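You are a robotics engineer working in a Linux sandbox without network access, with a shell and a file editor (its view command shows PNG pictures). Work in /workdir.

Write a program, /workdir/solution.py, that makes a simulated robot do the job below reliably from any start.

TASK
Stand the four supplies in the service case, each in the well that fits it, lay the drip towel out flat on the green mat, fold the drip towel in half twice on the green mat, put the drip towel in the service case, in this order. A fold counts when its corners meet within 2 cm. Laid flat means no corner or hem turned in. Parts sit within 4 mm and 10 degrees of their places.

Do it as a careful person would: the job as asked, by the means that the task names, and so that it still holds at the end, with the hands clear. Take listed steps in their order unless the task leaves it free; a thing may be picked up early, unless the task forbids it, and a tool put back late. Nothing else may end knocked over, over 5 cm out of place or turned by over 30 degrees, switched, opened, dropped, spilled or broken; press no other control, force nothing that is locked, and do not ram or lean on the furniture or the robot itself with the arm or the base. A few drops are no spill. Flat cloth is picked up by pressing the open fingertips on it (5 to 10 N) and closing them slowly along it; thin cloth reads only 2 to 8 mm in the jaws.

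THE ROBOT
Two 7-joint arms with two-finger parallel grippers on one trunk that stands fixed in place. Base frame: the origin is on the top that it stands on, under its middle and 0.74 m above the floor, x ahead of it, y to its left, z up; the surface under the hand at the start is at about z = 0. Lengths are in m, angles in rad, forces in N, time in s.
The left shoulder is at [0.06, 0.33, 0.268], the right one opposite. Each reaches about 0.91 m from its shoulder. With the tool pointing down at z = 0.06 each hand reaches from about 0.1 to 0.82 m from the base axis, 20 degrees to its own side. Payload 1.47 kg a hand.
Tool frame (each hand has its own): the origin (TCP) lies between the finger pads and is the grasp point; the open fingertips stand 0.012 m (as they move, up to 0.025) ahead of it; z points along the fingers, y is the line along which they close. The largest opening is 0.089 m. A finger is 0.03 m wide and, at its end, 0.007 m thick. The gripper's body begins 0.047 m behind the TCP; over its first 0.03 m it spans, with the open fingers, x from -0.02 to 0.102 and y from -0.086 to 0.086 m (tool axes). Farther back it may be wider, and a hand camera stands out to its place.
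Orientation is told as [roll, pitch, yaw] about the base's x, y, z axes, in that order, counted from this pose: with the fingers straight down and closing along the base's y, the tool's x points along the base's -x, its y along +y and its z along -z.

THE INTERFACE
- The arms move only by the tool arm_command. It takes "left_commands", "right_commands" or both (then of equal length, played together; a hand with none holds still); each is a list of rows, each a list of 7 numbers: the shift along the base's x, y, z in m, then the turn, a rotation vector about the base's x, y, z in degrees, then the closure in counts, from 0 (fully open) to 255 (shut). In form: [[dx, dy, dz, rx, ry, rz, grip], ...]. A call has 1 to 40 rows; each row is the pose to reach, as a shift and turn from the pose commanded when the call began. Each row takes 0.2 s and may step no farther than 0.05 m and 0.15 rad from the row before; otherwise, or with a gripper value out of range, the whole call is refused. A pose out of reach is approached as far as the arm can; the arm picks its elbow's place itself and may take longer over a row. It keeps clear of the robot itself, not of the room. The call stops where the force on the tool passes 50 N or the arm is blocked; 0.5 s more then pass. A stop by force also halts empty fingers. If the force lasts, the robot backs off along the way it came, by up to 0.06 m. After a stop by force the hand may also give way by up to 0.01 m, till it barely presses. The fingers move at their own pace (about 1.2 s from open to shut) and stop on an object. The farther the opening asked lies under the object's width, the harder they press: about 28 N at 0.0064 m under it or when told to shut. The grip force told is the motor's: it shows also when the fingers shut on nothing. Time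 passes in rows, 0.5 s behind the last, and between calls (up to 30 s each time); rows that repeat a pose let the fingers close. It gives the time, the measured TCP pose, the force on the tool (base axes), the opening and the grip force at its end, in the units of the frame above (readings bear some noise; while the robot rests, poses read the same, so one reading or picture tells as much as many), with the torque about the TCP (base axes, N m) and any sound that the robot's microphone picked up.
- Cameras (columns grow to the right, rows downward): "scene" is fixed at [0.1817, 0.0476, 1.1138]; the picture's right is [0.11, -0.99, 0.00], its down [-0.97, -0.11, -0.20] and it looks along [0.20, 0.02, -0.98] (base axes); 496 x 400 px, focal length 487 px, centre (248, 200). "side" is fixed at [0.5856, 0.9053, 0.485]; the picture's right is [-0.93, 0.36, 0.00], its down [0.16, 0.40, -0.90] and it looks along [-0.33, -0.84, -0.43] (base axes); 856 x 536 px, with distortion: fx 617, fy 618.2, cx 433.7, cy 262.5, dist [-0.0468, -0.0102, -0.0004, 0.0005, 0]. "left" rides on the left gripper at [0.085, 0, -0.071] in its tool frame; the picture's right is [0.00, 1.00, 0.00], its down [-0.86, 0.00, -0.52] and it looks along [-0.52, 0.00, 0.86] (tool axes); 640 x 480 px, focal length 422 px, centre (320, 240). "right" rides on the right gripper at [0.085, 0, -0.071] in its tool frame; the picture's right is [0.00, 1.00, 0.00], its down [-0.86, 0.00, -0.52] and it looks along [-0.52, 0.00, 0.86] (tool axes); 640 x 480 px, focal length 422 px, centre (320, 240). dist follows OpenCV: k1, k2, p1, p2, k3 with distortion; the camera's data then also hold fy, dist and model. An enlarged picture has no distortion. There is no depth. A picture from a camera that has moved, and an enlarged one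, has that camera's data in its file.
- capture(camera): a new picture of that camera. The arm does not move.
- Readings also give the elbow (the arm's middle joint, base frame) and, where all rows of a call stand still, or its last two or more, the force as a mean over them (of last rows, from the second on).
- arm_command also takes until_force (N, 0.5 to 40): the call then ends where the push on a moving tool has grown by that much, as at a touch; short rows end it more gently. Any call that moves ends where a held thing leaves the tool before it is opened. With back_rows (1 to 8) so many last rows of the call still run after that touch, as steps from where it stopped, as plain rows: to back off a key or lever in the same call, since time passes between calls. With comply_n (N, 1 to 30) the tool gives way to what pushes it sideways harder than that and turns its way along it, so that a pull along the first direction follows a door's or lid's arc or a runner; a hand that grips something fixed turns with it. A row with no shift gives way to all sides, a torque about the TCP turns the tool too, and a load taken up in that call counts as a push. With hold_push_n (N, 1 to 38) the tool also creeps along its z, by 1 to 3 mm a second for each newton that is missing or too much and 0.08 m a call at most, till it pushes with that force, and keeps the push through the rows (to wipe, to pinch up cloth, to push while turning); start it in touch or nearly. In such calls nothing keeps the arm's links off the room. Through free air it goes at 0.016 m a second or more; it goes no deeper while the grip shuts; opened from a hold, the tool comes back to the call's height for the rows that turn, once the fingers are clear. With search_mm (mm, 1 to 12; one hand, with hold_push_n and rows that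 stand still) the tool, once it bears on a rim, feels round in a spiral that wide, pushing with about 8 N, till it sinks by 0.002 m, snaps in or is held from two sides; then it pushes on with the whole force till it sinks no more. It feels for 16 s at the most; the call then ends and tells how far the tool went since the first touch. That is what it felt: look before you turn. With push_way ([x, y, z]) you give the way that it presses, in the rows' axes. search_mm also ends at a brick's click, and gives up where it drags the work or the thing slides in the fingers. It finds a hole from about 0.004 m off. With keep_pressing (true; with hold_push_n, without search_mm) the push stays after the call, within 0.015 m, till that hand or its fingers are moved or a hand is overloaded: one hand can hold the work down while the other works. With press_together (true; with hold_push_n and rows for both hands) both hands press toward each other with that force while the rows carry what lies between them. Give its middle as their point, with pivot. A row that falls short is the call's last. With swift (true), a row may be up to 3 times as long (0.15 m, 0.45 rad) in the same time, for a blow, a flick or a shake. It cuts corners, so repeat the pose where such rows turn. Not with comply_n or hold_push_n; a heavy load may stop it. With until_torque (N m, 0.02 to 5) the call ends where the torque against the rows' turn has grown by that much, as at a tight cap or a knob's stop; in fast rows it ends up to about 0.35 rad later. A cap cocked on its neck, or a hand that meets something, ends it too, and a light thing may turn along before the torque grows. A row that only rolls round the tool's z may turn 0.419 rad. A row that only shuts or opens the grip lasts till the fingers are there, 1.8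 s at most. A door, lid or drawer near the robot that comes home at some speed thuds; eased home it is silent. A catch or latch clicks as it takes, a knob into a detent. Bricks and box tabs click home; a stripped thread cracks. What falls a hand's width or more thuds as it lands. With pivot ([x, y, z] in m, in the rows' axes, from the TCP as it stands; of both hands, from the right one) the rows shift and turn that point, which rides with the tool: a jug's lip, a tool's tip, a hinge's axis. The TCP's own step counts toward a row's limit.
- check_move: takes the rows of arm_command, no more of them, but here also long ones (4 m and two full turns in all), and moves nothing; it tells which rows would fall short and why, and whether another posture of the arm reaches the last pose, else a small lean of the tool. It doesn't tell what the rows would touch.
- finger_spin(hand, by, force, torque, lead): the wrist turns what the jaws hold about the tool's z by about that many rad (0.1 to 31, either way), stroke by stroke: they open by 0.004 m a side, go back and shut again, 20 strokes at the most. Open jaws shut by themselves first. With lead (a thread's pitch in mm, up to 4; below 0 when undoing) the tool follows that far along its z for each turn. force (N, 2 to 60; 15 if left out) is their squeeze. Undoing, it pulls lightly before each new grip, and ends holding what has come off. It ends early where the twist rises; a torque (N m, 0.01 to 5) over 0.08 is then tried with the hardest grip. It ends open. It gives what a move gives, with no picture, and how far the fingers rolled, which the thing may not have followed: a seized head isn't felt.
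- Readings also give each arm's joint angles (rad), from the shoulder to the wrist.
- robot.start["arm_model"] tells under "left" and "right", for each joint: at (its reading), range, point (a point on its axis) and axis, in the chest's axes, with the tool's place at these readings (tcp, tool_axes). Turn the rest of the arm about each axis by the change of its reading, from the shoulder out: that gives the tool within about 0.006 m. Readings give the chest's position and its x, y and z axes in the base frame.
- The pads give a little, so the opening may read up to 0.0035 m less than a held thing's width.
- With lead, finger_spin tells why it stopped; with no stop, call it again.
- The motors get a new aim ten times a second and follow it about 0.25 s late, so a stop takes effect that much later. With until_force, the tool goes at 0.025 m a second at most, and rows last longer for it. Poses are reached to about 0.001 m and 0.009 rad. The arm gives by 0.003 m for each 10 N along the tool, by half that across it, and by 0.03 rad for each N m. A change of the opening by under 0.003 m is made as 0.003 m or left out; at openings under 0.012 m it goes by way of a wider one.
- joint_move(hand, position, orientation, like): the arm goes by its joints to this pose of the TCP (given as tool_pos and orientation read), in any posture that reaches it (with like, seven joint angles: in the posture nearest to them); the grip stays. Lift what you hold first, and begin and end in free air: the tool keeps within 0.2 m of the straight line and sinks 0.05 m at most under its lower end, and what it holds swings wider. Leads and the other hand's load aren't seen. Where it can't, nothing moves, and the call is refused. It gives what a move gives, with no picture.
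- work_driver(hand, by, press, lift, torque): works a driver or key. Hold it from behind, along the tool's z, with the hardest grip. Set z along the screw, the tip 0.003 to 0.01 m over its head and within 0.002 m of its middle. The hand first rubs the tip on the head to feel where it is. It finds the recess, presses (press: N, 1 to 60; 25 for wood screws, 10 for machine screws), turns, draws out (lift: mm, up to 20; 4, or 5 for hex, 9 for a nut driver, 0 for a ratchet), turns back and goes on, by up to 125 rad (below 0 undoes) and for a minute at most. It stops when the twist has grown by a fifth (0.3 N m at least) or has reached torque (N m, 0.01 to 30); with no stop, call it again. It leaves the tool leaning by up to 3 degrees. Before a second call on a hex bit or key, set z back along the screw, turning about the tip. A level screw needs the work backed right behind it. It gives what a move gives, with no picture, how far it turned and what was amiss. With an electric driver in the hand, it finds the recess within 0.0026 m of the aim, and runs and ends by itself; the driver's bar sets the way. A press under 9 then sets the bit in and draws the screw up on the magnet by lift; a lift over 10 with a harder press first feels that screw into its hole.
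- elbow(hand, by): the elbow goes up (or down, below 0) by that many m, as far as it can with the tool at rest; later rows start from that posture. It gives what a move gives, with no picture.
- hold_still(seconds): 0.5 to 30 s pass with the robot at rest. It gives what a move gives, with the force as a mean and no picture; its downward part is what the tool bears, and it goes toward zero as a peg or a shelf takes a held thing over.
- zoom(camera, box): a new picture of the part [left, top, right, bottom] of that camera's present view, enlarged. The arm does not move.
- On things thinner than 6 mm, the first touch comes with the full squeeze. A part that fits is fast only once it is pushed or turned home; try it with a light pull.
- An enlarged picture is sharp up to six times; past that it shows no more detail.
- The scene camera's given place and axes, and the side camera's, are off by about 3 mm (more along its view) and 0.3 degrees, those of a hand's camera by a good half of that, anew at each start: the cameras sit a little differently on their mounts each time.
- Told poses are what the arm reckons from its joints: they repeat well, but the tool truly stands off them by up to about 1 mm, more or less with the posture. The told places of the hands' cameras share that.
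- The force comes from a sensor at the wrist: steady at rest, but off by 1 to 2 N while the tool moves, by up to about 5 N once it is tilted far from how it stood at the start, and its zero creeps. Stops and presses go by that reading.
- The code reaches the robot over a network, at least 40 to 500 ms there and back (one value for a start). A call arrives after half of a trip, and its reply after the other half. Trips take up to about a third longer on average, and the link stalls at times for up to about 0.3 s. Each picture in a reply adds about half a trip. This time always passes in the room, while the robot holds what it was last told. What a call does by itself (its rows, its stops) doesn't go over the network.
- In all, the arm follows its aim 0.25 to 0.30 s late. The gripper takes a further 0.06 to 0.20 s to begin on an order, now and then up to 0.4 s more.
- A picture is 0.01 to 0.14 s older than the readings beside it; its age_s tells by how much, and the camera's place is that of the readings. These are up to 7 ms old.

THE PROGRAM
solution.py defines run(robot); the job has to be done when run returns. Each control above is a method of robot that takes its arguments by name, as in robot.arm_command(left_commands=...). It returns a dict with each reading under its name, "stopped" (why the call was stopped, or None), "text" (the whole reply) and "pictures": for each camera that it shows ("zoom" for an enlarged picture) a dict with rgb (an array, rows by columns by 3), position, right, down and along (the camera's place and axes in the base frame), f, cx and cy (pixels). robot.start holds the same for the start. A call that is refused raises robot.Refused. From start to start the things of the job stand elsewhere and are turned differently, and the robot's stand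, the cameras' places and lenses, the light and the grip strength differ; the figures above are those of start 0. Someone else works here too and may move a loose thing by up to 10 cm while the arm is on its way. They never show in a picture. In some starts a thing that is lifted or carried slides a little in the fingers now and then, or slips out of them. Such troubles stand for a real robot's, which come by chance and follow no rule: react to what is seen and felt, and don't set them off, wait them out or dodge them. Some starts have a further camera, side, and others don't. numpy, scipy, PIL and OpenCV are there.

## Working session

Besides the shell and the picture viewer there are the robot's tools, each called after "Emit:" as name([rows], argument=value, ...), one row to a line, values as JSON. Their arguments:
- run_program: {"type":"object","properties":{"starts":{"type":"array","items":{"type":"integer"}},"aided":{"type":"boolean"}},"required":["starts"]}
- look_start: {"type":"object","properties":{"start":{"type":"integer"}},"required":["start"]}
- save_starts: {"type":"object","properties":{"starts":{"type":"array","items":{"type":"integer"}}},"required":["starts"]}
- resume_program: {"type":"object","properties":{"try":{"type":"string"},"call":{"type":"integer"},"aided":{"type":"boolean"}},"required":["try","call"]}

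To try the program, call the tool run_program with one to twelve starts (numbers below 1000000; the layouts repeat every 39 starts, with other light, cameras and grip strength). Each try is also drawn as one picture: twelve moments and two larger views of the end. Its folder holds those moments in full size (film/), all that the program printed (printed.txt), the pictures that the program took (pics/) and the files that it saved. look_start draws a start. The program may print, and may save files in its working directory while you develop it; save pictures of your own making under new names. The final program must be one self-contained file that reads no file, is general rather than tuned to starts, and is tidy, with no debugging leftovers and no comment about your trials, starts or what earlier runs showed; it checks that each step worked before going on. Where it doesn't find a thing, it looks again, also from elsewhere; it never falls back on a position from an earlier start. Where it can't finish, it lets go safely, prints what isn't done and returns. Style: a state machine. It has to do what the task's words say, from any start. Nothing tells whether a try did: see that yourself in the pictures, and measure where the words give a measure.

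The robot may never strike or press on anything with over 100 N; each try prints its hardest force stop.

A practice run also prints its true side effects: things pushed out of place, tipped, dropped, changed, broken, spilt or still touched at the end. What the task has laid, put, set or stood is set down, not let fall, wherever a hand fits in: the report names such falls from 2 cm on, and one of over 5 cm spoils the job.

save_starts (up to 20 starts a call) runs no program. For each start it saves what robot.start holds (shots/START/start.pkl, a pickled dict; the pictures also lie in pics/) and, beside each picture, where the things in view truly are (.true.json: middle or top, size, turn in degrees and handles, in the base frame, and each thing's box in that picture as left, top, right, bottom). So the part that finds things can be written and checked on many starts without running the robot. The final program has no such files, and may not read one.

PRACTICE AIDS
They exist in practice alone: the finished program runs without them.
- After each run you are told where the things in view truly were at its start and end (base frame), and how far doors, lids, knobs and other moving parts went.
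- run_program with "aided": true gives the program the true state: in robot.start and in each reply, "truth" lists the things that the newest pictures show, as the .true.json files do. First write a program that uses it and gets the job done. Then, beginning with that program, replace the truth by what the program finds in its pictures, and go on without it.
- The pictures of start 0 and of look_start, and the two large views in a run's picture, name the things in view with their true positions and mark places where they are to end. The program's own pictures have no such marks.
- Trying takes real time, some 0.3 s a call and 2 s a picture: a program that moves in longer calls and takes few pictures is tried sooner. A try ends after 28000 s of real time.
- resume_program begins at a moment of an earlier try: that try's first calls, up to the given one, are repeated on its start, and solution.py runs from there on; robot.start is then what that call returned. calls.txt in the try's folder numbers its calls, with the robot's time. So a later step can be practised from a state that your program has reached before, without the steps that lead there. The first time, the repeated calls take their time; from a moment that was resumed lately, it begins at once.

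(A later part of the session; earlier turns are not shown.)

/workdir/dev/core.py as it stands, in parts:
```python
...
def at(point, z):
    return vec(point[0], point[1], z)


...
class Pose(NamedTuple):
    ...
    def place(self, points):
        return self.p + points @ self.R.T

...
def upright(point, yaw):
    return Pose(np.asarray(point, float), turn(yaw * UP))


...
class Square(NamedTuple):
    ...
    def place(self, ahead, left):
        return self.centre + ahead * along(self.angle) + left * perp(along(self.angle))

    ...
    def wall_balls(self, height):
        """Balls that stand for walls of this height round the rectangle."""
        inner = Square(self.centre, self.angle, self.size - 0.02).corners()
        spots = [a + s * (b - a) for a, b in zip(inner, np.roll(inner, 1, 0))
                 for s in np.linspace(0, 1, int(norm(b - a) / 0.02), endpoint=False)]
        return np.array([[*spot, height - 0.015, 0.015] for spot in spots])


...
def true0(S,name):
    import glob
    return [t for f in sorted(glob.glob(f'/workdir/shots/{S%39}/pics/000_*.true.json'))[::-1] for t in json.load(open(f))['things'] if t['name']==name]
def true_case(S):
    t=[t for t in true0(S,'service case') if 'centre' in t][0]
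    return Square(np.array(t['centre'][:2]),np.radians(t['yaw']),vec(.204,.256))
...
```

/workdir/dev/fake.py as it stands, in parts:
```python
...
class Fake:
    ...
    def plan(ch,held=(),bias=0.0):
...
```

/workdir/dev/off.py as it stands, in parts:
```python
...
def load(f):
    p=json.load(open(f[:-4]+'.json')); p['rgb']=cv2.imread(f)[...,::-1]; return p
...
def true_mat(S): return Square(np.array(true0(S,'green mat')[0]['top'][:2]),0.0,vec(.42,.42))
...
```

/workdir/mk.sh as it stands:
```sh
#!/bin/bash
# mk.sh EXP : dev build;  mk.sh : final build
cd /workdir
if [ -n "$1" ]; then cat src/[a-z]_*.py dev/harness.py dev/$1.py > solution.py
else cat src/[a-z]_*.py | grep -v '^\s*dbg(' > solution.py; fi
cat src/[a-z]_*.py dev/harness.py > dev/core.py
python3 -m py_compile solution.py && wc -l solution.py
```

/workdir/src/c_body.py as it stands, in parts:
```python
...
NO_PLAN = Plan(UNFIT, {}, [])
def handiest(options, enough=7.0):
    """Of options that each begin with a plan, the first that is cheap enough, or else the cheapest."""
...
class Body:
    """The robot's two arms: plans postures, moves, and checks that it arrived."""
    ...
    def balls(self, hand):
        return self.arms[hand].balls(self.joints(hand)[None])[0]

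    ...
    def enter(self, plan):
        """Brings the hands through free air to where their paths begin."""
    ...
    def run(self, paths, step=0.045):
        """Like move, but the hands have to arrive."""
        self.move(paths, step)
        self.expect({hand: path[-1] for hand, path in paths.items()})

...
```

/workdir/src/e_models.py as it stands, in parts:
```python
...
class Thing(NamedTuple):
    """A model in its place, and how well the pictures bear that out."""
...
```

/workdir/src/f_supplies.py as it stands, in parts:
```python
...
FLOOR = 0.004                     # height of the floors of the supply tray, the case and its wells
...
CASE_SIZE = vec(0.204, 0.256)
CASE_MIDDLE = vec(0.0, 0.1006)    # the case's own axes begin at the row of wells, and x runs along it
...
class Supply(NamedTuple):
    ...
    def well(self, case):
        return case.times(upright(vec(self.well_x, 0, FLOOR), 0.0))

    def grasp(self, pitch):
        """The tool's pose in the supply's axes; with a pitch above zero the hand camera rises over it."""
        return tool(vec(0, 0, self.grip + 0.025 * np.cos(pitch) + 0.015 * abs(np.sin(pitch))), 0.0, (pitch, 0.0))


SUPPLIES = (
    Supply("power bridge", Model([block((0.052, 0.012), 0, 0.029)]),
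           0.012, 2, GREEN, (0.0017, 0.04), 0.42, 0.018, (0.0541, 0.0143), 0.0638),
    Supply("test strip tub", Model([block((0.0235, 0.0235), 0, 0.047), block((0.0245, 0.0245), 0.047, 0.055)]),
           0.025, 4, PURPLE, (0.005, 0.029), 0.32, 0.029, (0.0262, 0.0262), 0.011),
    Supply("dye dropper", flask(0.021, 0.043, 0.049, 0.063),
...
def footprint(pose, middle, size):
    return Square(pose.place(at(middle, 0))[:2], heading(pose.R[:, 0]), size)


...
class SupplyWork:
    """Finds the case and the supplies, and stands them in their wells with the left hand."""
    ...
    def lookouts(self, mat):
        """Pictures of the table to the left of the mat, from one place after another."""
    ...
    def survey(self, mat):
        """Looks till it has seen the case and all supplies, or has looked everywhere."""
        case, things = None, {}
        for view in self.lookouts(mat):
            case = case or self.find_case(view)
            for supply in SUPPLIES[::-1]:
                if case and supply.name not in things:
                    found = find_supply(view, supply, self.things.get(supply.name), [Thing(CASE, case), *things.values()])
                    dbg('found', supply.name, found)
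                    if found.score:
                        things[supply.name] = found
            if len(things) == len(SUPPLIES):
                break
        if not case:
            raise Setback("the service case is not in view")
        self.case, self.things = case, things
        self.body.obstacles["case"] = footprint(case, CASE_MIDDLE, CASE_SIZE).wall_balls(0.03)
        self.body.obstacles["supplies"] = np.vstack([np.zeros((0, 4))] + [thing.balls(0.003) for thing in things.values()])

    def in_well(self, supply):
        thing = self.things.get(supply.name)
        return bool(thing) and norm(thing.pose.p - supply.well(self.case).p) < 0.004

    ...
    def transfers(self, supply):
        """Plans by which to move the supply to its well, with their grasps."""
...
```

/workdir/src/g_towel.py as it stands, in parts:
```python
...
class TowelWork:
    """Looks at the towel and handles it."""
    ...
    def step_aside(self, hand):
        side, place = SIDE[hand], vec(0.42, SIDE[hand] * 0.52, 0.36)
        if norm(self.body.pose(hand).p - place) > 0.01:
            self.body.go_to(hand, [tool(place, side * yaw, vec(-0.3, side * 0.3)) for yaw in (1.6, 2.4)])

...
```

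```bash
cd /workdir; cat dev/harness.py dev/exp17.py dev/exp18.py dev/fake.py dev/t5.py dev/sum.sh dev/ov.py
```

```text
# ================= dev harness
import re, os, json, time, traceback, pickle
np.set_printoptions(precision=3,suppress=True,linewidth=200)
def log(*a):
    with open('log.txt','a') as f: print(*a,file=f)
def jd(o): return o.tolist() if hasattr(o,'tolist') else str(o)
class Spy:
    def __init__(s,robot):
        s.r=robot; s.start=robot.start; s.Refused=robot.Refused; s.n=0; s.k=0; s.truth=robot.start.get('truth'); s.last=robot.start; s.tag='pic'; s.t0=time.time()
    def __getattr__(s,name):
        f=getattr(s.r,name)
        def call(**kw):
            s.k+=1
            try: r=f(**kw)
            except s.Refused as e:
                log(f'  #{s.k} {name} REFUSED',str(e)[:300]); raise
            if r.get('truth') is not None and r.get('pictures'): s.truth=r['truth']
            if 'left_tool_pos' in r:
                s.last=r
                hs=[h for h in HANDS if h+'_commands' in kw or kw.get('hand')==h] or HANDS
                extra=[l[:160] for l in r['text'].split('\n') if l and not l.startswith(('left_','right_','chest','time','stopped','left joints','right joints'))]
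                opt={k:v for k,v in kw.items() if k not in('left_commands','right_commands','hand','position','orientation','like')}
                nr=len(kw.get(hs[0]+'_commands',[]))
                dq=f" dq={np.abs(np.array(kw['like'])-r[hs[0]+'_joint angles']).max():.2f}" if 'like' in kw else ''
                log(f"  #{s.k} [{r['time_s']:.1f}/{time.time()-s.t0:.0f}] {name[:5]}{nr or ''} {opt or ''}{dq}",*[f"| {h[0]} {np.array(r[h+'_tool_pos'])} {np.round(r[h+'_orientation'],2)} F={np.round(r[h+'_wrist_force'],1)} w={r[h+'_width']} g={r[h+'_grip_force']} q={np.round(r[h+'_joint angles'],1)}" for h in hs],('STOP '+r['stopped'][:120]) if r['stopped'] else '',extra or '')
            for c,pic in (r.get('pictures') or {}).items():
                s.n+=1; nm=f'x{s.n:03d}_{s.tag}_{kw.get("camera",c)[0]}'+('z' if c=='zoom' else '')
                cv2.imwrite(nm+'.png',pic['rgb'][...,::-1])
                json.dump({k:v for k,v in pic.items() if k!='rgb'}|{'truth':r.get('truth'),'read':{k:v for k,v in s.last.items() if k.startswith(('left_','right_','time'))}},open(nm+'.json','w'),default=jd)
                log(f'  #{s.k} {nm}')
            return r
        return call
    def T(s,name):
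        c=[t for t in (s.truth or []) if t['name']==name]
        return c[0] if c else None
    def snap(s,tag,cam):
        old=s.tag; s.tag=tag
        try: s.capture(camera=cam)
        except Exception as e: pass
        s.tag=old
SPY=None; SNAPS={}
LAST={'n':0}
def dbg(tag,*a):
    if tag=='survey': LAST['survey']=a[0]; return
    if tag=='entered': return
    if tag.startswith('act'):
        LAST['n']+=1; log(tag,[np.round(p.point,3).tolist() for p in a[0]])
        try: draw_outline(LAST['survey'],LAST['w'].outline(LAST['survey'])[0],f"o{LAST['n']:02d}{tag[4:]}.png",a[0],LAST['w'].mat)
        except Exception as e: log('draw failed',e)
        return
    if tag in('letgo','hung') : log(tag,[SPY.last[h+'_width'] for h in a[0]])
    else: log(tag,*a)
    for cam in SNAPS.get(tag,()):
        for c in (a[0] if cam=='hands' else [cam]): SPY.snap(tag.replace(' ',''),c)
def draw_outline(survey,o,name,pinches=(),mat=None):
    P=map_points(0.003); acc=np.zeros(MAP_SHAPE+(3,),np.float32); w=np.zeros(MAP_SHAPE,np.float32)
    for v in survey:
        k=v.sees(P); acc+=v.sample(v.rgb,P)*k[...,None]; w+=k
    im=np.ascontiguousarray((acc/np.maximum(w,1)[...,None]).astype(np.uint8)[...,::-1])
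    px=lambda p:tuple(int(round(x)) for x in ((np.array(p)[:2]-MAP_CORNER)/MAP_CELL)[::-1])
    if o is not None:
        for p in o.points[::2]: cv2.circle(im,px(p),0,(0,0,0),1)
        for c in o.corners:
            for wy,l in zip(c.ways,c.lengths): cv2.line(im,px(c.point),px(c.point+wy*min(l,0.2)),(255,255,255) if abs(c.angle-np.pi/2)<0.4 else (255,0,255),1)
    for p in pinches or ():
        cv2.line(im,px(p.point-0.022*p.way),px(p.point+0.022*p.way),(0,0,255),3)
    t=SPY.T('drip towel') if SPY else None
    for c in (t or {}).get('own_corners',[]): cv2.circle(im,px(c),4,(255,0,0),2)
    cy=px(vec(0,(mat.centre[1] if mat else 0)-0.1))[0]
    im=im[60:450,max(cy-270,0):cy+250][::-1,::-1].copy()
    if t: cv2.putText(im,f"{t.get('lies_open')}",(5,380),0,0.8,(0,0,255),2)
    cv2.imwrite(name,im)
def run(robot):
    global SPY
    SPY=Spy(robot); S=int(re.search(r'start(\d+)',os.getcwd()).group(1))
    if 'arm_model' not in SPY.start:
        st=robot.hold_still(seconds=0.5); st['arm_model']=pickle.load(open(f'/workdir/shots/{S}/start.pkl','rb'))['arm_model']; SPY.start=st
    try: experiment(SPY,S)
    except Exception: log(traceback.format_exc())
    log('END')

def corners(tag):
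    t=SPY.T('drip towel')
    if not t: return log(tag,'none')
    C=np.array(t['own_corners']); log(tag,t['lies_open'],'top',t['top_z'],'z',[int(round(z*1000)) for z in C[:,2]],'d',[int(round(1000*norm((C[i]-C[j])[:2]))) for i,j in ((0,1),(1,2),(2,3),(3,0),(0,2),(1,3))],(C[:,:2]*1000).astype(int).tolist())
    return t
def true0(S,name):
    import glob
    return [t for f in sorted(glob.glob(f'/workdir/shots/{S%39}/pics/000_*.true.json'))[::-1] for t in json.load(open(f))['things'] if t['name']==name]
def true_case(S):
    t=[t for t in true0(S,'service case') if 'centre' in t][0]
    return Square(np.array(t['centre'][:2]),np.radians(t['yaw']),vec(.204,.256))
def true_tray(S):
    c=true_case(S)
    return Square(c.place(0,0.024),c.angle,vec(.196,.199))

def next_variant(S):
    import fcntl
    with open('/workdir/dev/variants.json','r+') as f:
        fcntl.flock(f,fcntl.LOCK_EX); d=json.load(f); k=str(S) if str(S) in d else 'any'
        v=d[k].pop(0) if len(d[k])>1 else d[k][0]
        f.seek(0); f.truncate(); json.dump(d,f)
    return v
def side_zoom(tag,point,r=0.11):
    cams=pickle.load(open(f"/workdir/shots/{LAST['S']}/start.pkl",'rb'))['pictures']
    c='side' if 'side' in cams else 'scene'; v=View(cams[c]); u=v.project(point); k=v.focal*r/norm(point-v.eye); H,W=v.rgb.shape[:2]
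    old=SPY.tag; SPY.tag=tag
    try: SPY.zoom(camera=c,box=[int(max(0,u[0]-k*1.3)),int(max(0,u[1]-k)),int(min(W,u[0]+k*1.3)),int(min(H,u[1]+k))])
    except Exception as e: log('zoom failed',e)
    SPY.tag=old
def restore(spy,S,run):
    """Body and TowelWork as they were in an earlier run."""
    b=Body(spy); w=TowelWork(b); LAST['w']=w; LAST['S']=S; b.obstacles['case']=true_case(S).wall_balls(0.03)
    txt=open(f'/workdir/runs/{run}_start{S}/log.txt').read()
    x=np.array([float(t) for t in re.search(r'calib \[([^\]]*)\]',txt).group(1).split()])
    b.mounts=dict(zip(HANDS,x[5:].reshape(2,6))); w.mat=Square(x[:2],x[2],x[3:5])
    return b,w
def recover(b):
    low=[h for h in HANDS if b.opening(h)>0.0007 and b.opening(h)<0.02]
    if low and max(b.pose(h).p[2] for h in low)>0.08:
        b.move({h:[Pose(vec(min(b.pose(h).p[0],0.5),*b.pose(h).p[1:]),b.pose(h).R),Pose(vec(min(b.pose(h).p[0],0.42),b.pose(h).p[1],0.06),b.pose(h).R)] for h in HANDS if b.opening(h)<0.02})
    b.grip(HANDS,closure(0.03)); b.move({h:[b.pose(h).at_height(max(0.14,b.pose(h).p[2]))] for h in HANDS})
def true_mid(tag):
    t=SPY.T('drip towel'); C=np.array(t['own_corners'])[:,:2]; log(tag,'mids',[np.round((C[i]+C[i-1])/2,4).tolist() for i in range(4)])
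def finish(spy,S,b,w,o,stage=0):
    spy.tag='fold'
    if stage<1:
        true_mid('flat'); w.fold_once(o); o=w.find_towel(w.mat.centre); corners('fold1')
    if stage<2:
        spy.tag='fold2'; w.fold_again(o); spy.tag='fold'; o=w.find_towel(w.mat.centre); corners('fold2')
def variant(w,V):
    global TWEAK
    b=w.body; w.flips=False; old=w.let_go; oldbring=w.bring
    if V in(0,2): TWEAK=lambda st:st[:-2]+[s._replace(lean=vec(0.45,0)) for s in st[-2:]]
    def let_go(plan):
        if not(w.flips and V in(1,2)): return old(plan)
        b.grip(plan.paths,closure(0.034)); P={h:b.pose(h) for h in HANDS}; z=0.031+(0.004 if V==2 else 0)
        b.move({h:[P[h].at_height(z),P[h].at_height(z).shifted(vec(-0.055,0,0)),P[h].at_height(0.13).shifted(vec(-0.03,0,0))] for h in HANDS},0.015)
    def bring(plan):
        if SPY.tag!='fold2': return oldbring(plan)
        def sn(t): SPY.snap('s'+t,'side' if 'side' in SPY.start['pictures'] else 'scene'); corners('  st '+t)
        sn('a'); b.haul(plan.leg(2,-5)); sn('b'); b.haul(plan.leg(-5,-4),0.03); sn('c'); b.haul(plan.leg(-4,-3),0.03); sn('d'); b.haul(plan.leg(-3,-1),0.03); sn('e')
    w.let_go=let_go; w.bring=bring
def experiment(spy,S):
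    b=Body(spy); w=TowelWork(b); LAST['w']=w; spy.tag='cal'; b.obstacles['case']=true_case(S).wall_balls(0.03)
    w.align_cameras(); log('mat',w.mat,true0(S,'green mat')[0]['top'])
    spy.tag='watch'; V=ORDER.index(S)%3 if S in ORDER else 0; variant(w,V); log('variant',V)
    c=w.mat.place(0,-0.25); flat=False; last=None; draws=0
    for i in range(9):
        try:
            o=w.find_towel(c); c=w.mat.place(0,-0.03); t=corners(f'towel{i}'); log('area',round(o.outline.area,4),o.outline.box.size)
            C=np.array(t['own_corners']); D=[norm((C[k]-C[k-1])[:2]) for k in range(4)]
            if t['lies_open']>=0.95 and last=='spread' and min(D)>0.298: flat=True; break
            if i==8: dbg('act end',[]); break
            last=None
            if i and w.spread(o,3.4+draws*0.9+10*max(0,o.outline.area/TOWEL**2-0.6)): last='spread'; draws=0
            else: draws+=1; w.draw_out(o); last='draw'
        except Setback as e:
            log('SETBACK',e); recover(b); last='setback'; w.flips=False
    if flat: finish(spy,S,b,w,o)
ORDER=[0,1,2,3,4,5,6,7,8,20,13,26]
def fold2(w,shape,V):
    g=lambda k,d:V.get(k,d)
    body, angle = w.body, shape.outline.box.angle
    near = shape.middle_pinch(perp(along(angle)), 1, g('ni',0.02), g('no',0.034))
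    far = shape.middle_pinch(perp(along(angle)), -1, g('fi',0.02), g('fo',0.05))
    swing = w.mat.angle - angle
    el=g('el',0)
    tw=(lambda st:st[:-3]+[s._replace(lean=vec(-el,0)) for s in st[-3:]]) if el else None
    global SLACK,LIFTED
    SLACK=g('slack',0.003); LIFTED=g('lift',0.075)
    plan, pinches = handiest(
        w.plan_lay([near, far._replace(splay=splay)], swing + sense * np.pi / 2, TOWEL / 2, (-0.02, left),tweak=tw,height=g('h',LAID))
        for left in (0.0, 0.06, -0.06) for splay in (g('splay',0.17), 0.0) for sense in (1, -1))
    dbg('act fold2', pinches.values())
    first, second = sorted(HANDS, key=lambda hand: pinches[hand].point[0])
    body.enter(plan)
    fp=at(far.point,0.02)
    w.pinch_up(plan, {first: pinches[first]})
    side_zoom('r0',fp); SPY.snap('r0',second); corners('  st ridge')
    op=far.opening
    body.grip([second], closure(op))
    body.run({second:[plan.paths[second][1].raised(g('dz',0))]}, 0.025)
    side_zoom('r1',fp,0.07)
    press={'hold_push_n':V['press']} if 'press' in V else {}
    body.grip([second], *[closure(op)] * 3 * len(press), SHUT, **press)
    dbg('pinched', [second], body.opening(second)); side_zoom('r2',fp,0.07); corners('  st a')
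    w.check_hold(HANDS)
    body.haul(plan.leg(2,-5)); mid=(body.pose('left').p+body.pose('right').p)/2
    side_zoom('r3',mid-0.09*UP,0.13); corners('  st b'); dbg('hung',HANDS)
    body.haul(plan.leg(-5,-1),0.03)
    w.let_go(plan)
def experiment(spy,S):
    b,w=restore(spy,S,'025'); V=next_variant(S); log('variant',V); spy.tag='fold'
    views=[b.picture(h) for h in HANDS]; o=w.outline(views)[0]; shape=Shape(o,Relief(views,w.mat,o.points)); corners('fold1')
    fold2(w,shape,V)
    w.find_towel(w.mat.centre); corners('fold2')
# kinematic fake robot for offline dry runs (pictures from a list of files)
from off import *
import copy
class Fake:
    class Refused(Exception): pass
    def __init__(s,S,read=None):
        s.start=pickle.load(open(f'/workdir/shots/{S}/start.pkl','rb')); s.arms={h:Arm(h,s.start) for h in HANDS}
        s.r={k:v for k,v in s.start.items() if k.startswith(('left_','right_'))}
        if read: s.r.update(read); s.start.update(read)
        s.r['stopped']=None; s.calls=0; s.t=0; s.verbose=False; s.held=0.003
    def setq(s,h,q):
        p,R,_,_=s.arms[h].forward(q[None]); s.r[h+'_joint angles']=q.tolist(); s.r[h+'_tool_pos']=p[0].tolist()
        s.r[h+'_orientation']=Rotation.from_matrix(R[0]@FINGERS_DOWN).as_euler('xyz').tolist()
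    def pose(s,h): return Pose(np.array(s.r[h+'_tool_pos']),Rotation.from_euler('xyz',s.r[h+'_orientation']).as_matrix()@FINGERS_DOWN)
    def joint_move(s,hand,position,orientation,like):
        P=Pose(np.array(position),Rotation.from_euler('xyz',orientation).as_matrix()@FINGERS_DOWN)
        q,m=s.arms[hand].approach(np.array(like)[None],P,5); s.setq(hand,q[0]); s.calls+=1; s.t+=3
        if s.verbose: print('  joint',hand,P.p,np.round(orientation,2))
        return dict(s.r)
    def arm_command(s,left_commands=None,right_commands=None,**k):
        for h,rows in (('left',left_commands),('right',right_commands)):
            if not rows: continue
            assert 1<=len(rows)<=40
            P=s.pose(h); q=np.array(s.r[h+'_joint angles'])[None]; prev=np.zeros(7); pR=np.eye(3)
            for row in np.array(rows,float):
                R=turn(np.radians(row[3:6]))
                assert norm(row[:3]-prev[:3])<=0.05 and norm(rotvec_between(pR,R))<=0.15,(row,prev)
                prev,pR=row,R; q,m=s.arms[h].approach(q,Pose(P.p+row[:3],R@P.R),3)
            s.setq(h,q[0]); s.r[h+'_width']=max(FULL_OPENING*(1-row[6]/255),s.held); n=len(rows)
            if s.verbose: print('  cmd',h,len(rows),s.pose(h).p,np.round(s.r[h+'_orientation'],2),row[6],k)
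        s.calls+=1; s.t+=0.2*n+0.7
        return dict(s.r)
def diagnose(b):
    op=b.plan
    def plan(ch,held=(),bias=0.0):
        P=op(ch,held,bias)
        if P is NO_PLAN:
            offered={(h,i):p for h in ch for i,p in enumerate(ch[h])}; rows=subdivide(offered,0.06,0.2); found={h:[] for h in ch}
            for (h,i),p in offered.items():
                rt=b.routes(h,rows[h,i],p,i,h in held); found[h]+=rt
                if not rt:
                    if h in held:
                        arm=b.arms[h]; q=b.joints(h)[None]
                        for k,pp in enumerate(rows[h,i]):
                            m,miss=arm.approach(q,pp,2); T=terms(arm,m); T['jerk']=penalty(0.7-np.abs(m-q).max(1),0.45); T['miss']=UNFIT*(miss>0.003); q=m
                            if sum(T.values())[0]>=UNFIT: print('    held',h,i,k,len(rows[h,i]),pp.p,{n:round(float(v[0]),1) for n,v in T.items() if v[0]>1}); break
                    else: print('    ',h,i,why(b,h,p),'crowd',round(b.crowding(np.array([r.p+HAND_BALLS[:,:3]@r.R.T for r in rows[h,i]]))))
            print('   found',{h:len(v) for h,v in found.items()})
            if len(found)==2 and all(found.values()):
                G=[(gap_between(a.balls,c.balls).min(),gap_between(a.balls,c.balls).argmin(),a.choice,c.choice) for a,c in itertools.product(*found.values())]
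                print('   best gap',max(G),'n ok',sum(g[0]>0 for g in G))
                a,c=max(itertools.product(*found.values()),key=lambda t:gap_between(t[0].balls,t[1].balls).min()); k=max(G)[1]
                D=np.linalg.norm(a.balls[k][:,None]-c.balls[k][None],axis=-1)-BALL_RADII[:,None]-BALL_RADII; print('   balls',np.unravel_index(D.argmin(),D.shape),len(a.balls))
        return P
    b.plan=plan
from fake import *
import sys
COST=[]
core.dbg=lambda t,*a:(COST.append(a[0]) if t=="enter" else print(t,*a) if t=="spread plan" and os.environ.get("D") else None)
def poly(pts):
    blob=np.zeros(MAP_SHAPE,np.uint8); cv2.fillPoly(blob,[((pts-MAP_CORNER)/MAP_CELL)[:,::-1].astype(np.int32)],1); return Shape(Outline(blob),lambda p:np.full(p.shape[:-1],0.002))
def sq(c,a,b_,ang): return poly(Square(c,ang,vec(a,b_)).corners())
core.calibrate=lambda l,m:({h:np.zeros(6) for h in HANDS},m)
for S in map(int,sys.argv[1:]):
    rng=np.random.default_rng(S)
    R=Fake(S); b=Body(R); w=TowelWork(b); R.verbose=bool(os.environ.get("V"))
    w.mat=true_mat(S); core.find_mat=lambda v:w.mat
    b.obstacles['case']=true_case(S).wall_balls(0.03); b.obstacles['scrap']=Square(w.mat.place(-0.16,-0.285),0,SCRAP_TRAY).wall_balls(0.025)
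    tw=true0(S,'drip towel'); o=poly(np.array(tw[0]['corners'])[:,:2]) if tw else sq(w.mat.place(0.05,-0.3),0.2,0.13,0.2)
    b.picture=lambda h:None
    if os.environ.get('D'): diagnose(b)
    out=[]
    def step(name,f):
        try:
            if name!='cal': w.watch(w.mat.place(0,-0.25) if name=='draw' else w.mat.centre)
            t0=time.time(); n=len(COST); r=f(); out.append(f"{name} {max(COST[n:]+[0]):.1f}/{time.time()-t0:.0f}s"+(' NONE' if r is None and name[:2]=='sp' else '')+(f' end{b.pose("right").p[:2]-w.mat.centre}' if name=='draw' else ''))
        except Setback as e: out.append(f'{name} FAIL {e}')
    step('cal',w.align_cameras)
    step('draw',lambda:w.draw_out(o))
    h=w.mat.place(-0.13,-0.1); d=along(0.42); n=perp(d)
    cone=poly(np.array([h,h+0.27*d-0.1*n,h+0.37*d,h+0.27*d+0.1*n])); cone.costs[(cone.points-h)@d<0.27]=9; cone.costs[(cone.points-h)@d>0.27]*=0.3
    step('spV',lambda:w.spread(cone,9))
    step('spread',lambda:w.spread(sq(w.mat.place(0.04,-0.03),.31,.31,rng.uniform(-0.6,0.6)),3))
    step('f1',lambda:w.fold_once(sq(w.mat.place(0.02,-0.02),.31,.31,rng.normal(0,0.05))))
    step('f2',lambda:w.fold_again(sq(w.mat.place(0.01,-0.02),.155,.31,rng.normal(0,0.04))))
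    print(S,' | '.join(out),flush=True)
#!/bin/bash
for d in $(ls -d /workdir/runs/$1_start* | sort -t t -k3 -n); do echo -n "== ${d##*start} $(grep '^variant' $d/log.txt): "; grep -E "^(towel|spread plan|act|SETBACK|fold|stowed|Trace|.*Error|.*Setback:)" $d/log.txt | awk '/^towel/{printf "%s ",$2; next} /^spread plan/{printf "[%s %s %s %s] ",$3,$4,$5,$6; next} /^act/{printf "%s; ",$2; next} /^(fold|stowed)/{s=$0; sub(/.* d /,"",s); sub(/\] \[\[.*/,"]",s); printf "%s ",s; next} {printf "<%s> ",substr($0,1,70)}'; echo; done
import sys,glob,cv2
sys.path.insert(0,'/workdir/dev')
from mont import mont
import numpy as np
# ov.py RUN 'glob1,glob2' WxH [starts] : one row per start
run,pat,size=sys.argv[1:4]; size=tuple(map(int,size.split('x')))
only=sys.argv[4].split(',') if len(sys.argv)>4 and sys.argv[4] else None
rows=[]
for d in sorted(glob.glob(f'/workdir/runs/{run}_*/'),key=lambda d:int(d.split('start')[-1].strip('/').split('_')[0])):
    s=d.split('start')[-1].strip('/')
    if only and s not in only: continue
    fs=sorted(sum([glob.glob(d+p+'.png') for p in pat.split(',')],[]))
    if fs: rows.append([(cv2.imread(f),s+' '+f.split('/')[-1][:-4]) for f in fs])
if len(sys.argv)>5:
    c=int(sys.argv[5]); flat=sum(rows,[])
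else:
    c=max(map(len,rows)); flat=sum([r+[(np.zeros((9,9,3),np.uint8),'')]*(c-len(r)) for r in rows],[])
mont([a for a,b in flat],c,'/workdir/dev/m0.png',[b for a,b in flat],size); print(len(flat),c)
```

```bash
cd /workdir; cat dev/off.py dev/sup0.py; python3 - <<'E'
import json,glob
for f in sorted(glob.glob('/workdir/shots/0/pics/000_scene.true.json')):
    for t in json.load(open(f))['things']: print(t)
E
```

```text
import sys,glob,pickle; sys.path.insert(0,'/workdir/dev')
from core import *
import core
core.log=print
def load(f):
    p=json.load(open(f[:-4]+'.json')); p['rgb']=cv2.imread(f)[...,::-1]; return p
def fakebody(read=None,s=0):
    class R:
        start=pickle.load(open(f'/workdir/shots/{s}/start.pkl','rb'))
    b=Body(R)
    if read: b.readings=read
    return b
def survey_of(fs):
    sv=[]
    for f in fs:
        p=load(f); b=fakebody(p['read']); h={'l':'left','r':'right'}[f[-5]]; v=View(p); v.mask_fingers(b.pose(h),b.opening(h)); sv.append(v)
    return sv,b,p
def pairs(d):
    fs=sorted(glob.glob(d+'x*_?.png')); return [(a,b) for a,b in zip(fs,fs[1:]) if a[-5]=='l' and b[-5]=='r' and a.split('_')[-2]==b.split('_')[-2] and a.split('_')[-2] in('watch','fold')]
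def true_mat(S): return Square(np.array(true0(S,'green mat')[0]['top'][:2]),0.0,vec(.42,.42))
def TT(p,n): 
    c=[t for t in p['truth'] if t['name']==n]; return c[0] if c else None
import re
def groups_of(d):
    pics=[]
    for l in open(d+'log.txt').read().split('\n'):
        m=re.search(r'(x\d+_(watch|fold)_[lr])',l)
        if m: pics.append(m.group(1))
        if l.startswith(('towel','fold1','fold2')): pics.append('|')
    return [[d+f+'.png' for f in g.split()[-2:]] for g in ' '.join(pics).split('|') if g.strip()]
def terms(arm,q):
    balls=arm.balls(q); elbow,links=balls[:,ELBOW_BALL],balls[:,ELBOW_BALL:]; outer=np.r_[:len(HAND_BALLS),-2,-1]; T={}
    m=np.minimum(q-arm.low,arm.high-q)
    for j in range(7): T[f'q{j+1}']=penalty(m[:,j]-0.04,0.35)
    T['q4max']=penalty(ELBOW_LIMIT-q[:,3],0.3); T['back']=penalty(balls[...,0].min(1)-BACK_LIMIT,0.1); T['low']=penalty(links[...,2].min(1)-0.17,0.08)
    T['elbowy']=0.3*penalty(arm.side*elbow[:,1]-0.05,0.28); T['elbowz']=0.3*penalty(elbow[:,2]-0.17,0.3)
    T['pole']=penalty((np.linalg.norm(balls[...,:2]-CAMERA_POLE,axis=2)-BALL_RADII).min(1)-0.05,0.04)
    for k,foot in enumerate((arm.shoulder,arm.shoulder*vec(1,-1,1))):
        o=balls[:,outer]-foot; o[...,2]=np.maximum(o[...,2],0); T[f'col{k}']=penalty((np.linalg.norm(o,axis=2)-BALL_RADII[outer]).min(1)-0.075,0.06)
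    return T
def why(b,h,path):
    arm=b.arms[h]; rows=subdivide({h:path},0.06,0.2)[h]; q=arm.postures(rows[0],b.joints(h))
    if not len(q): return 'no IK'
    H=[]
    for p in rows:
        m,miss=arm.approach(q,p,2); T=terms(arm,m); T['jerk']=penalty(0.7-np.abs(m-q).max(1),0.45); T['miss']=UNFIT*(miss>0.003); H.append(T); q=m
    tot=np.array([sum(T.values()) for T in H]); first=np.where((tot>=UNFIT).any(0),(tot>=UNFIT).argmax(0),999)
    i=np.argmax(first-np.minimum(tot.max(0),50)*0.01); k=first[i] if first[i]<999 else tot[:,i].argmax()
    return f"row {k}/{len(rows)} at {rows[k].p} "+str({n:round(float(v[i]),1) for n,v in H[k].items() if v[i]>0.15})
from off import *
import functools
@functools.lru_cache(None)
def mounts_of(d):
    f=d+'mounts.pkl'
    if os.path.exists(f): return pickle.load(open(f,'rb'))
    fs=sorted(glob.glob(d+'x*_cal_?.png')); sv,_,_=survey_of(fs)
    looks={h:[v for v,f_ in zip(sv,fs) if f_[-5]==h[0]] for h in HANDS}
    core.log=lambda *a:None
    m,mat=calibrate(looks,find_mat([looks[h][0] for h in HANDS])); core.log=print
    pickle.dump((m,tuple(mat)),open(f,'wb')); return m,tuple(mat)
def view_of(f):
    d=os.path.dirname(f)+'/'; m,_=mounts_of(d); p=load(f); b=fakebody(p['read']); h={'l':'left','r':'right'}[f[-5]]
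    v=View(p).remounted(m[h]); v.mask_fingers(b.pose(h),b.opening(h)); return v,p
{'name': 'service case', 'centre': [0.318, 0.353, 0.015], 'size': [0.204, 0.256, 0.03], 'yaw': -75.0, 'tilt': 0, 'foot_top_z': [0.0, 0.03], 'box': [73, 163, 176, 287]}
{'name': 'inhibitor bottle', 'centre': [0.541, 0.398, 0.04], 'size': [0.028, 0.028, 0.071], 'yaw': 104.0, 'tilt': 0, 'foot_top_z': [0.004, 0.075], 'box': [110, 117, 127, 136]}
{'name': 'dye dropper', 'centre': [0.529, 0.448, 0.036], 'size': [0.021, 0.021, 0.064], 'yaw': 104.0, 'tilt': 0, 'foot_top_z': [0.004, 0.068], 'box': [88, 121, 104, 138]}
{'name': 'test strip tub', 'centre': [0.568, 0.288, 0.032], 'size': [0.025, 0.025, 0.056], 'yaw': 104.0, 'tilt': 0, 'foot_top_z': [0.004, 0.06], 'box': [159, 111, 174, 130]}
{'name': 'power bridge', 'centre': [0.555, 0.343, 0.024], 'size': [0.052, 0.012, 0.039], 'yaw': 154.0, 'tilt': 0, 'foot_top_z': [0.004, 0.043], 'box': [134, 114, 153, 138]}
{'name': 'drip towel', 'centre': [0.413, -0.248, 0.019], 'corners': [[0.488, -0.264, 0.011], [0.421, -0.136, 0.022], [0.301, -0.282, 0.004], [0.382, -0.396, 0.002]], 'top_z': 0.056, 'own_corners': [[0.484, -0.247, 0.001], [0.403, -0.164, 0.001], [0.355, -0.176, 0.001], [0.382, -0.396, 0.002]], 'lies_open': 0.29, 'box': [341, 179, 452, 263]}
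{'name': 'green mat', 'top': [0.37, 0.015, 0.0], 'size': [0.42, 0.42], 'yaw': -90.0}
{'name': 'service case', 'top': [0.342, 0.359, 0.004], 'size': [0.196, 0.199], 'yaw': -75.0}
{'name': 'brown supply tray', 'centre': [0.548, 0.371, 0.005], 'size': [0.22, 0.056, 0.01], 'yaw': 104.0, 'tilt': 0, 'foot_top_z': [0.0, 0.01], 'box': [86, 112, 180, 146]}
{'name': 'fan nut', 'centre': [0.488, 0.52, 0.012], 'size': [0.018, 0.018, 0.016], 'yaw': -90.0, 'tilt': 0, 'foot_top_z': [0.004, 0.02], 'box': [61, 141, 70, 150]}
{'name': 'fan nut', 'centre': [0.446, 0.52, 0.012], 'size': [0.018, 0.018, 0.016], 'yaw': -90.0, 'tilt': 0, 'foot_top_z': [0.004, 0.02], 'box': [58, 158, 67, 167]}
{'name': 'fan nut', 'centre': [0.404, 0.52, 0.012], 'size': [0.018, 0.018, 0.016], 'yaw': -90.0, 'tilt': 0, 'foot_top_z': [0.004, 0.02], 'box': [54, 176, 64, 184]}
{'name': 'fan nut', 'centre': [0.362, 0.52, 0.012], 'size': [0.018, 0.018, 0.016], 'yaw': -90.0, 'tilt': 0, 'foot_top_z': [0.004, 0.02], 'box': [51, 193, 61, 202]}
{'name': 'finger guard', 'centre': [0.51, 0.645, 0.008], 'size': [0.117, 0.115, 0.015], 'yaw': 95.0, 'tilt': 0, 'foot_top_z': [0.0, 0.015], 'box': [0, 110, 45, 157]}
{'name': 'fan hub', 'centre': [0.298, 0.52, 0.014], 'size': [0.016, 0.064, 0.02], 'yaw': 90.0, 'tilt': 0, 'foot_top_z': [0.004, 0.024], 'box': [44, 211, 57, 240]}
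{'name': 'radiator fan', 'centre': [0.345, 0.635, 0.013], 'size': [0.12, 0.119, 0.025], 'yaw': 94.0, 'tilt': 0, 'foot_top_z': [0.0, 0.025], 'box': [0, 173, 36, 227]}
```

```bash
cd /workdir; ./mk.sh exp18; cat > dev/t8.py <<'E'
from fake import *
import sys
core.dbg=lambda t,*a:None
def true_work(S,b):
    w=SupplyWork(b); c=true_case(S); w.case=upright(at(c.place(*-CASE_MIDDLE),0),c.angle)
    for s in SUPPLIES:
        t=[t for t in true0(S,s.name)][0]; w.things[s.name]=Thing(s.model,upright(at(t['centre'],FLOOR),np.radians(t['yaw'])))
    return w
def obst(w,b):
    b.obstacles["case"] = footprint(w.case, CASE_MIDDLE, CASE_SIZE).wall_balls(0.03)
    b.obstacles["supplies"] = np.vstack([thing.balls(0.003) for thing in w.things.values()])
if __name__=='__main__':
  for S in map(int,sys.argv[1:]):
    R=Fake(S); b=Body(R); tw=TowelWork(b); tw.step_aside('right')
    try: w=true_work(S,b)
    except IndexError: print(S,'no truth'); continue
    out=[]; mat=true_mat(S); b.picture=lambda h:None
    for s in SUPPLIES:
        next(w.lookouts(mat)); obst(w,b)
        t0=time.time(); plan,grasp=handiest(w.transfers(s),1.5)
        if plan is NO_PLAN: out.append(f'{s.name[:5]} NONE')
        else:
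            P=plan.paths['left']; 
            out.append(f"{s.name[:5]} c{plan.cost:.1f} p{np.arcsin(grasp.R[0,2]):.2f} L{P[3].p[2]-P[2].p[2]:.2f} {time.time()-t0:.0f}s")
            b.enter(plan); b.run({'left':P[1:]})
        w.things[s.name]=Thing(s.model,s.well(w.case))
    print(S,' | '.join(out),flush=True)
E
cd dev; (OMP_NUM_THREADS=1 python3 t8.py $(seq 0 2 38) > a.txt 2>&1 &  OMP_NUM_THREADS=1 python3 t8.py $(seq 1 2 38) > b.txt 2>&1; wait); sleep 5; cat a.txt b.txt
```

```text
1804 solution.py
0 power c5.4 p0.00 L0.04 3s | test  NONE | dye d NONE | inhib NONE
2 power NONE | test  NONE | dye d NONE | inhib NONE
4 power c3.3 p-0.50 L0.04 2s | test  NONE | dye d NONE | inhib NONE
6 power c1.9 p0.00 L0.04 0s | test  NONE | dye d NONE | inhib NONE
8 power NONE | test  NONE | dye d NONE | inhib NONE
10 power c5.3 p-0.50 L0.04 2s | test  NONE | dye d NONE | inhib NONE
12 power c2.1 p0.00 L0.08 1s | test  NONE | dye d NONE | inhib NONE
14 power c5.6 p0.00 L0.04 3s | test  NONE | dye d NONE | inhib NONE
16 power c2.0 p0.00 L0.08 1s | test  NONE | dye d NONE | inhib NONE
18 power c2.5 p0.00 L0.04 1s | test  NONE | dye d NONE | inhib NONE
20 power NONE | test  NONE | dye d NONE | inhib NONE
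22 power c2.1 p0.00 L0.08 1s | test  NONE | dye d NONE | inhib NONE
24 power c4.7 p0.00 L0.04 1s | test  NONE | dye d NONE | inhib NONE
26 power c2.2 p0.20 L0.04 3s | test  NONE | dye d NONE | inhib NONE
28 power c2.1 p0.20 L0.04 4s | test  NONE | dye d NONE | inhib NONE
30 power c3.1 p0.00 L0.04 1s | test  NONE | dye d NONE | inhib NONE
32 power c2.0 p0.00 L0.04 1s | test  NONE | dye d NONE | inhib NONE
34 power c2.1 p0.00 L0.04 1s | test  NONE | dye d NONE | inhib NONE
36 power c2.1 p0.00 L0.08 1s | test  NONE | dye d NONE | inhib NONE
38 power c5.7 p0.20 L0.04 4s | test  NONE | dye d NONE | inhib NONE
1 power c2.2 p0.20 L0.08 3s | test  NONE | dye d NONE | inhib NONE
3 power c2.0 p0.00 L0.08 1s | test  NONE | dye d NONE | inhib NONE
5 power NONE | test  NONE | dye d NONE | inhib NONE
7 power c2.0 p0.00 L0.08 1s | test  NONE | dye d NONE | inhib NONE
9 power c5.8 p0.00 L0.04 4s | test  NONE | dye d NONE | inhib NONE
11 power NONE | test  NONE | dye d NONE | inhib NONE
13 power c2.2 p0.00 L0.04 2s | test  NONE | dye d NONE | inhib NONE
15 power c2.1 p0.00 L0.08 1s | test  NONE | dye d NONE | inhib NONE
17 power NONE | test  NONE | dye d NONE | inhib NONE
19 power NONE | test  NONE | dye d NONE | inhib NONE
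21 power c2.2 p0.00 L0.08 1s | test  NONE | dye d NONE | inhib NONE
23 power c2.1 p0.00 L0.08 1s | test  NONE | dye d NONE | inhib NONE
25 power c3.0 p-0.50 L0.04 2s | test  NONE | dye d NONE | inhib NONE
27 power c5.8 p0.20 L0.04 1s | test  NONE | dye d NONE | inhib NONE
29 power c5.8 p0.00 L0.04 4s | test  NONE | dye d NONE | inhib NONE
31 power NONE | test  NONE | dye d NONE | inhib NONE
33 power c2.8 p-0.50 L0.04 4s | test  NONE | dye d NONE | inhib NONE
35 power NONE | test  NONE | dye d NONE | inhib NONE
37 power c2.4 p-0.50 L0.04 4s | test  NONE | dye d NONE | inhib NONE
```

```bash
cd /workdir; python3 - <<'E'
import re
s=open('src/f_supplies.py').read()
s=s.replace('''        self.case, self.things = case, things
        self.body.obstacles["case"] = footprint(case, CASE_MIDDLE, CASE_SIZE).wall_balls(0.03)
        self.body.obstacles["supplies"] = np.vstack([np.zeros((0, 4))] + [thing.balls(0.003) for thing in things.values()])
''','''        self.case, self.things = case, things

    def obstacles(self):
        """Balls that stand for the case and for the supplies."""
        return {"case": footprint(self.case, CASE_MIDDLE, CASE_SIZE).wall_balls(0.03),
                **{name: thing.balls(0.003) for name, thing in self.things.items()}}
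''')
open('src/f_supplies.py','w').write(s)
s=open('dev/t8.py').read().replace("; obst(w,b)","")
open('dev/t8.py','w').write(s)
E
./mk.sh exp18; cd dev; (OMP_NUM_THREADS=1 python3 t8.py $(seq 0 2 38) > a.txt 2>&1 &  OMP_NUM_THREADS=1 python3 t8.py $(seq 1 2 38) > b.txt 2>&1; wait); sleep 5; cat a.txt b.txt
```

```text
1807 solution.py
0 power c0.9 p-0.50 L0.04 1s | test  c1.4 p-0.50 L0.04 1s | dye d c0.6 p-0.75 L0.04 2s | inhib c0.8 p-0.75 L0.04 8s
2 power c0.2 p0.00 L0.04 0s | test  c0.2 p0.00 L0.04 1s | dye d c0.3 p0.00 L0.08 1s | inhib c0.6 p0.00 L0.08 2s
4 power c1.4 p-0.50 L0.04 1s | test  c1.4 p-0.25 L0.04 1s | dye d c2.5 p0.00 L0.04 2s | inhib c0.8 p0.00 L0.04 1s
6 power c0.3 p0.00 L0.04 0s | test  c0.2 p0.00 L0.04 1s | dye d c0.2 p0.00 L0.08 1s | inhib c0.2 p0.00 L0.08 2s
8 power c0.3 p0.00 L0.04 0s | test  c0.2 p0.00 L0.04 1s | dye d c0.1 p0.00 L0.08 1s | inhib c0.2 p0.00 L0.08 1s
10 power c1.3 p-0.75 L0.04 1s | test  c1.0 p-0.50 L0.04 3s | dye d c0.4 p-0.50 L0.04 8s | inhib c1.7 p0.00 L0.04 2s
12 power c0.2 p0.00 L0.04 1s | test  c0.2 p0.00 L0.04 1s | dye d c0.2 p0.00 L0.08 1s | inhib c0.2 p0.00 L0.08 1s
14 power c2.9 p-0.75 L0.04 4s | test  c0.6 p-0.75 L0.04 5s | dye d c0.7 p-0.50 L0.04 5s | inhib c2.4 p-0.25 L0.04 6s
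16 power c0.3 p0.00 L0.08 0s | test  c0.1 p0.00 L0.04 1s | dye d c0.1 p0.00 L0.08 1s | inhib c0.1 p0.00 L0.08 1s
18 power c1.1 p0.00 L0.04 1s | test  c0.2 p0.20 L0.04 1s | dye d c0.2 p0.00 L0.04 1s | inhib c0.2 p0.00 L0.04 1s
20 power c0.3 p0.00 L0.04 1s | test  c0.4 p0.00 L0.04 1s | dye d c0.6 p0.00 L0.08 1s | inhib c0.4 p0.00 L0.08 1s
22 power c0.2 p0.00 L0.04 0s | test  c0.1 p0.00 L0.04 1s | dye d c0.1 p0.00 L0.08 1s | inhib c0.1 p0.00 L0.08 1s
24 power c3.0 p0.00 L0.04 1s | test  c0.4 p0.00 L0.04 1s | dye d c0.5 p0.00 L0.04 1s | inhib c0.3 p0.00 L0.04 1s
26 power c1.0 p0.00 L0.04 1s | test  c0.3 p0.00 L0.04 1s | dye d c0.1 p0.00 L0.04 1s | inhib c0.1 p0.00 L0.04 1s
28 power c0.6 p0.20 L0.04 1s | test  c0.4 p0.00 L0.04 1s | dye d c0.3 p0.00 L0.04 1s | inhib c0.2 p0.00 L0.04 1s
30 power c1.1 p0.00 L0.04 0s | test  c0.6 p0.00 L0.04 0s | dye d c0.3 p0.00 L0.04 1s | inhib c0.3 p0.00 L0.04 1s
32 power c0.3 p0.00 L0.04 0s | test  c0.2 p0.00 L0.04 0s | dye d c0.2 p0.00 L0.08 1s | inhib c0.3 p0.00 L0.08 1s
34 power c0.2 p0.00 L0.04 0s | test  c0.4 p0.00 L0.04 1s | dye d c0.4 p0.00 L0.08 1s | inhib c0.3 p0.00 L0.08 1s
36 power c0.2 p0.00 L0.04 0s | test  c0.4 p0.00 L0.04 1s | dye d c0.4 p0.00 L0.08 1s | inhib c0.5 p0.00 L0.08 1s
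38 power c3.5 p-0.75 L0.04 3s | test  c1.2 p-0.50 L0.04 2s | dye d c0.9 p-0.50 L0.04 7s | inhib c1.1 p-0.25 L0.04 3s
1 power c1.0 p0.00 L0.08 1s | test  c0.3 p0.00 L0.04 1s | dye d c0.1 p0.00 L0.04 1s | inhib c0.2 p0.00 L0.04 1s
3 power c0.3 p0.00 L0.08 0s | test  c0.1 p0.00 L0.04 1s | dye d c0.1 p0.00 L0.08 1s | inhib c0.1 p0.00 L0.08 1s
5 power c0.3 p0.00 L0.04 0s | test  c0.2 p0.00 L0.04 1s | dye d c0.2 p0.00 L0.08 1s | inhib c0.2 p0.00 L0.08 1s
7 power c0.2 p0.00 L0.04 0s | test  c0.1 p0.00 L0.04 1s | dye d c0.1 p0.00 L0.08 1s | inhib c0.1 p0.00 L0.08 1s
9 power c1.0 p-0.75 L0.04 2s | test  c1.2 p-0.50 L0.04 1s | dye d c0.4 p-0.75 L0.04 7s | inhib c1.1 p-0.50 L0.04 3s
11 power c0.2 p0.00 L0.04 1s | test  c0.2 p0.00 L0.04 1s | dye d c0.1 p0.00 L0.08 1s | inhib c0.1 p0.00 L0.08 1s
13 power c0.4 p-0.25 L0.04 1s | test  c1.3 p-0.25 L0.04 1s | dye d c1.0 p-0.25 L0.04 2s | inhib c1.0 p-0.50 L0.04 3s
15 power c0.3 p0.00 L0.08 1s | test  c0.2 p0.00 L0.04 1s | dye d c0.1 p0.00 L0.08 1s | inhib c0.2 p0.00 L0.08 1s
17 power c1.1 p0.00 L0.04 1s | test  c1.0 p0.00 L0.04 1s | dye d c0.1 p0.00 L0.04 1s | inhib c0.2 p0.00 L0.04 1s
19 power c0.2 p0.00 L0.04 0s | test  c0.1 p0.00 L0.04 0s | dye d c0.1 p0.00 L0.08 1s | inhib c0.1 p0.00 L0.08 1s
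21 power c0.3 p0.00 L0.04 0s | test  c0.2 p0.00 L0.04 1s | dye d c0.1 p0.00 L0.08 1s | inhib c0.2 p0.00 L0.08 1s
23 power c0.2 p0.00 L0.04 1s | test  c0.2 p0.00 L0.04 1s | dye d c0.2 p0.00 L0.08 1s | inhib c0.1 p0.00 L0.08 1s
25 power c1.0 p-0.50 L0.04 1s | test  c1.2 p-0.25 L0.04 1s | dye d c1.4 p0.00 L0.04 1s | inhib c0.5 p0.00 L0.04 1s
27 power c0.9 p-0.75 L0.04 1s | test  c0.9 p-0.50 L0.04 5s | dye d c1.2 p-0.25 L0.04 3s | inhib c1.4 p0.00 L0.04 2s
29 power c1.6 p-0.75 L0.04 4s | test  c0.4 p-0.75 L0.04 2s | dye d c0.6 p-0.75 L0.04 4s | inhib c0.9 p-0.75 L0.04 12s
31 power c0.2 p0.00 L0.04 0s | test  c0.2 p0.00 L0.04 1s | dye d c0.2 p0.00 L0.08 1s | inhib c0.2 p0.00 L0.08 1s
33 power c0.9 p-0.50 L0.04 3s | test  c0.6 p-0.50 L0.04 3s | dye d c1.0 p0.00 L0.04 1s | inhib c0.9 p0.00 L0.04 1s
35 power NONE | test  c0.4 p-0.75 L0.04 4s | dye d c0.7 p-0.50 L0.04 6s | inhib c0.5 p-0.50 L0.04 6s
37 power c1.4 p0.20 L0.04 1s | test  c0.5 p0.00 L0.04 1s | dye d c0.3 p0.00 L0.04 1s | inhib c0.2 p0.00 L0.04 1s
```

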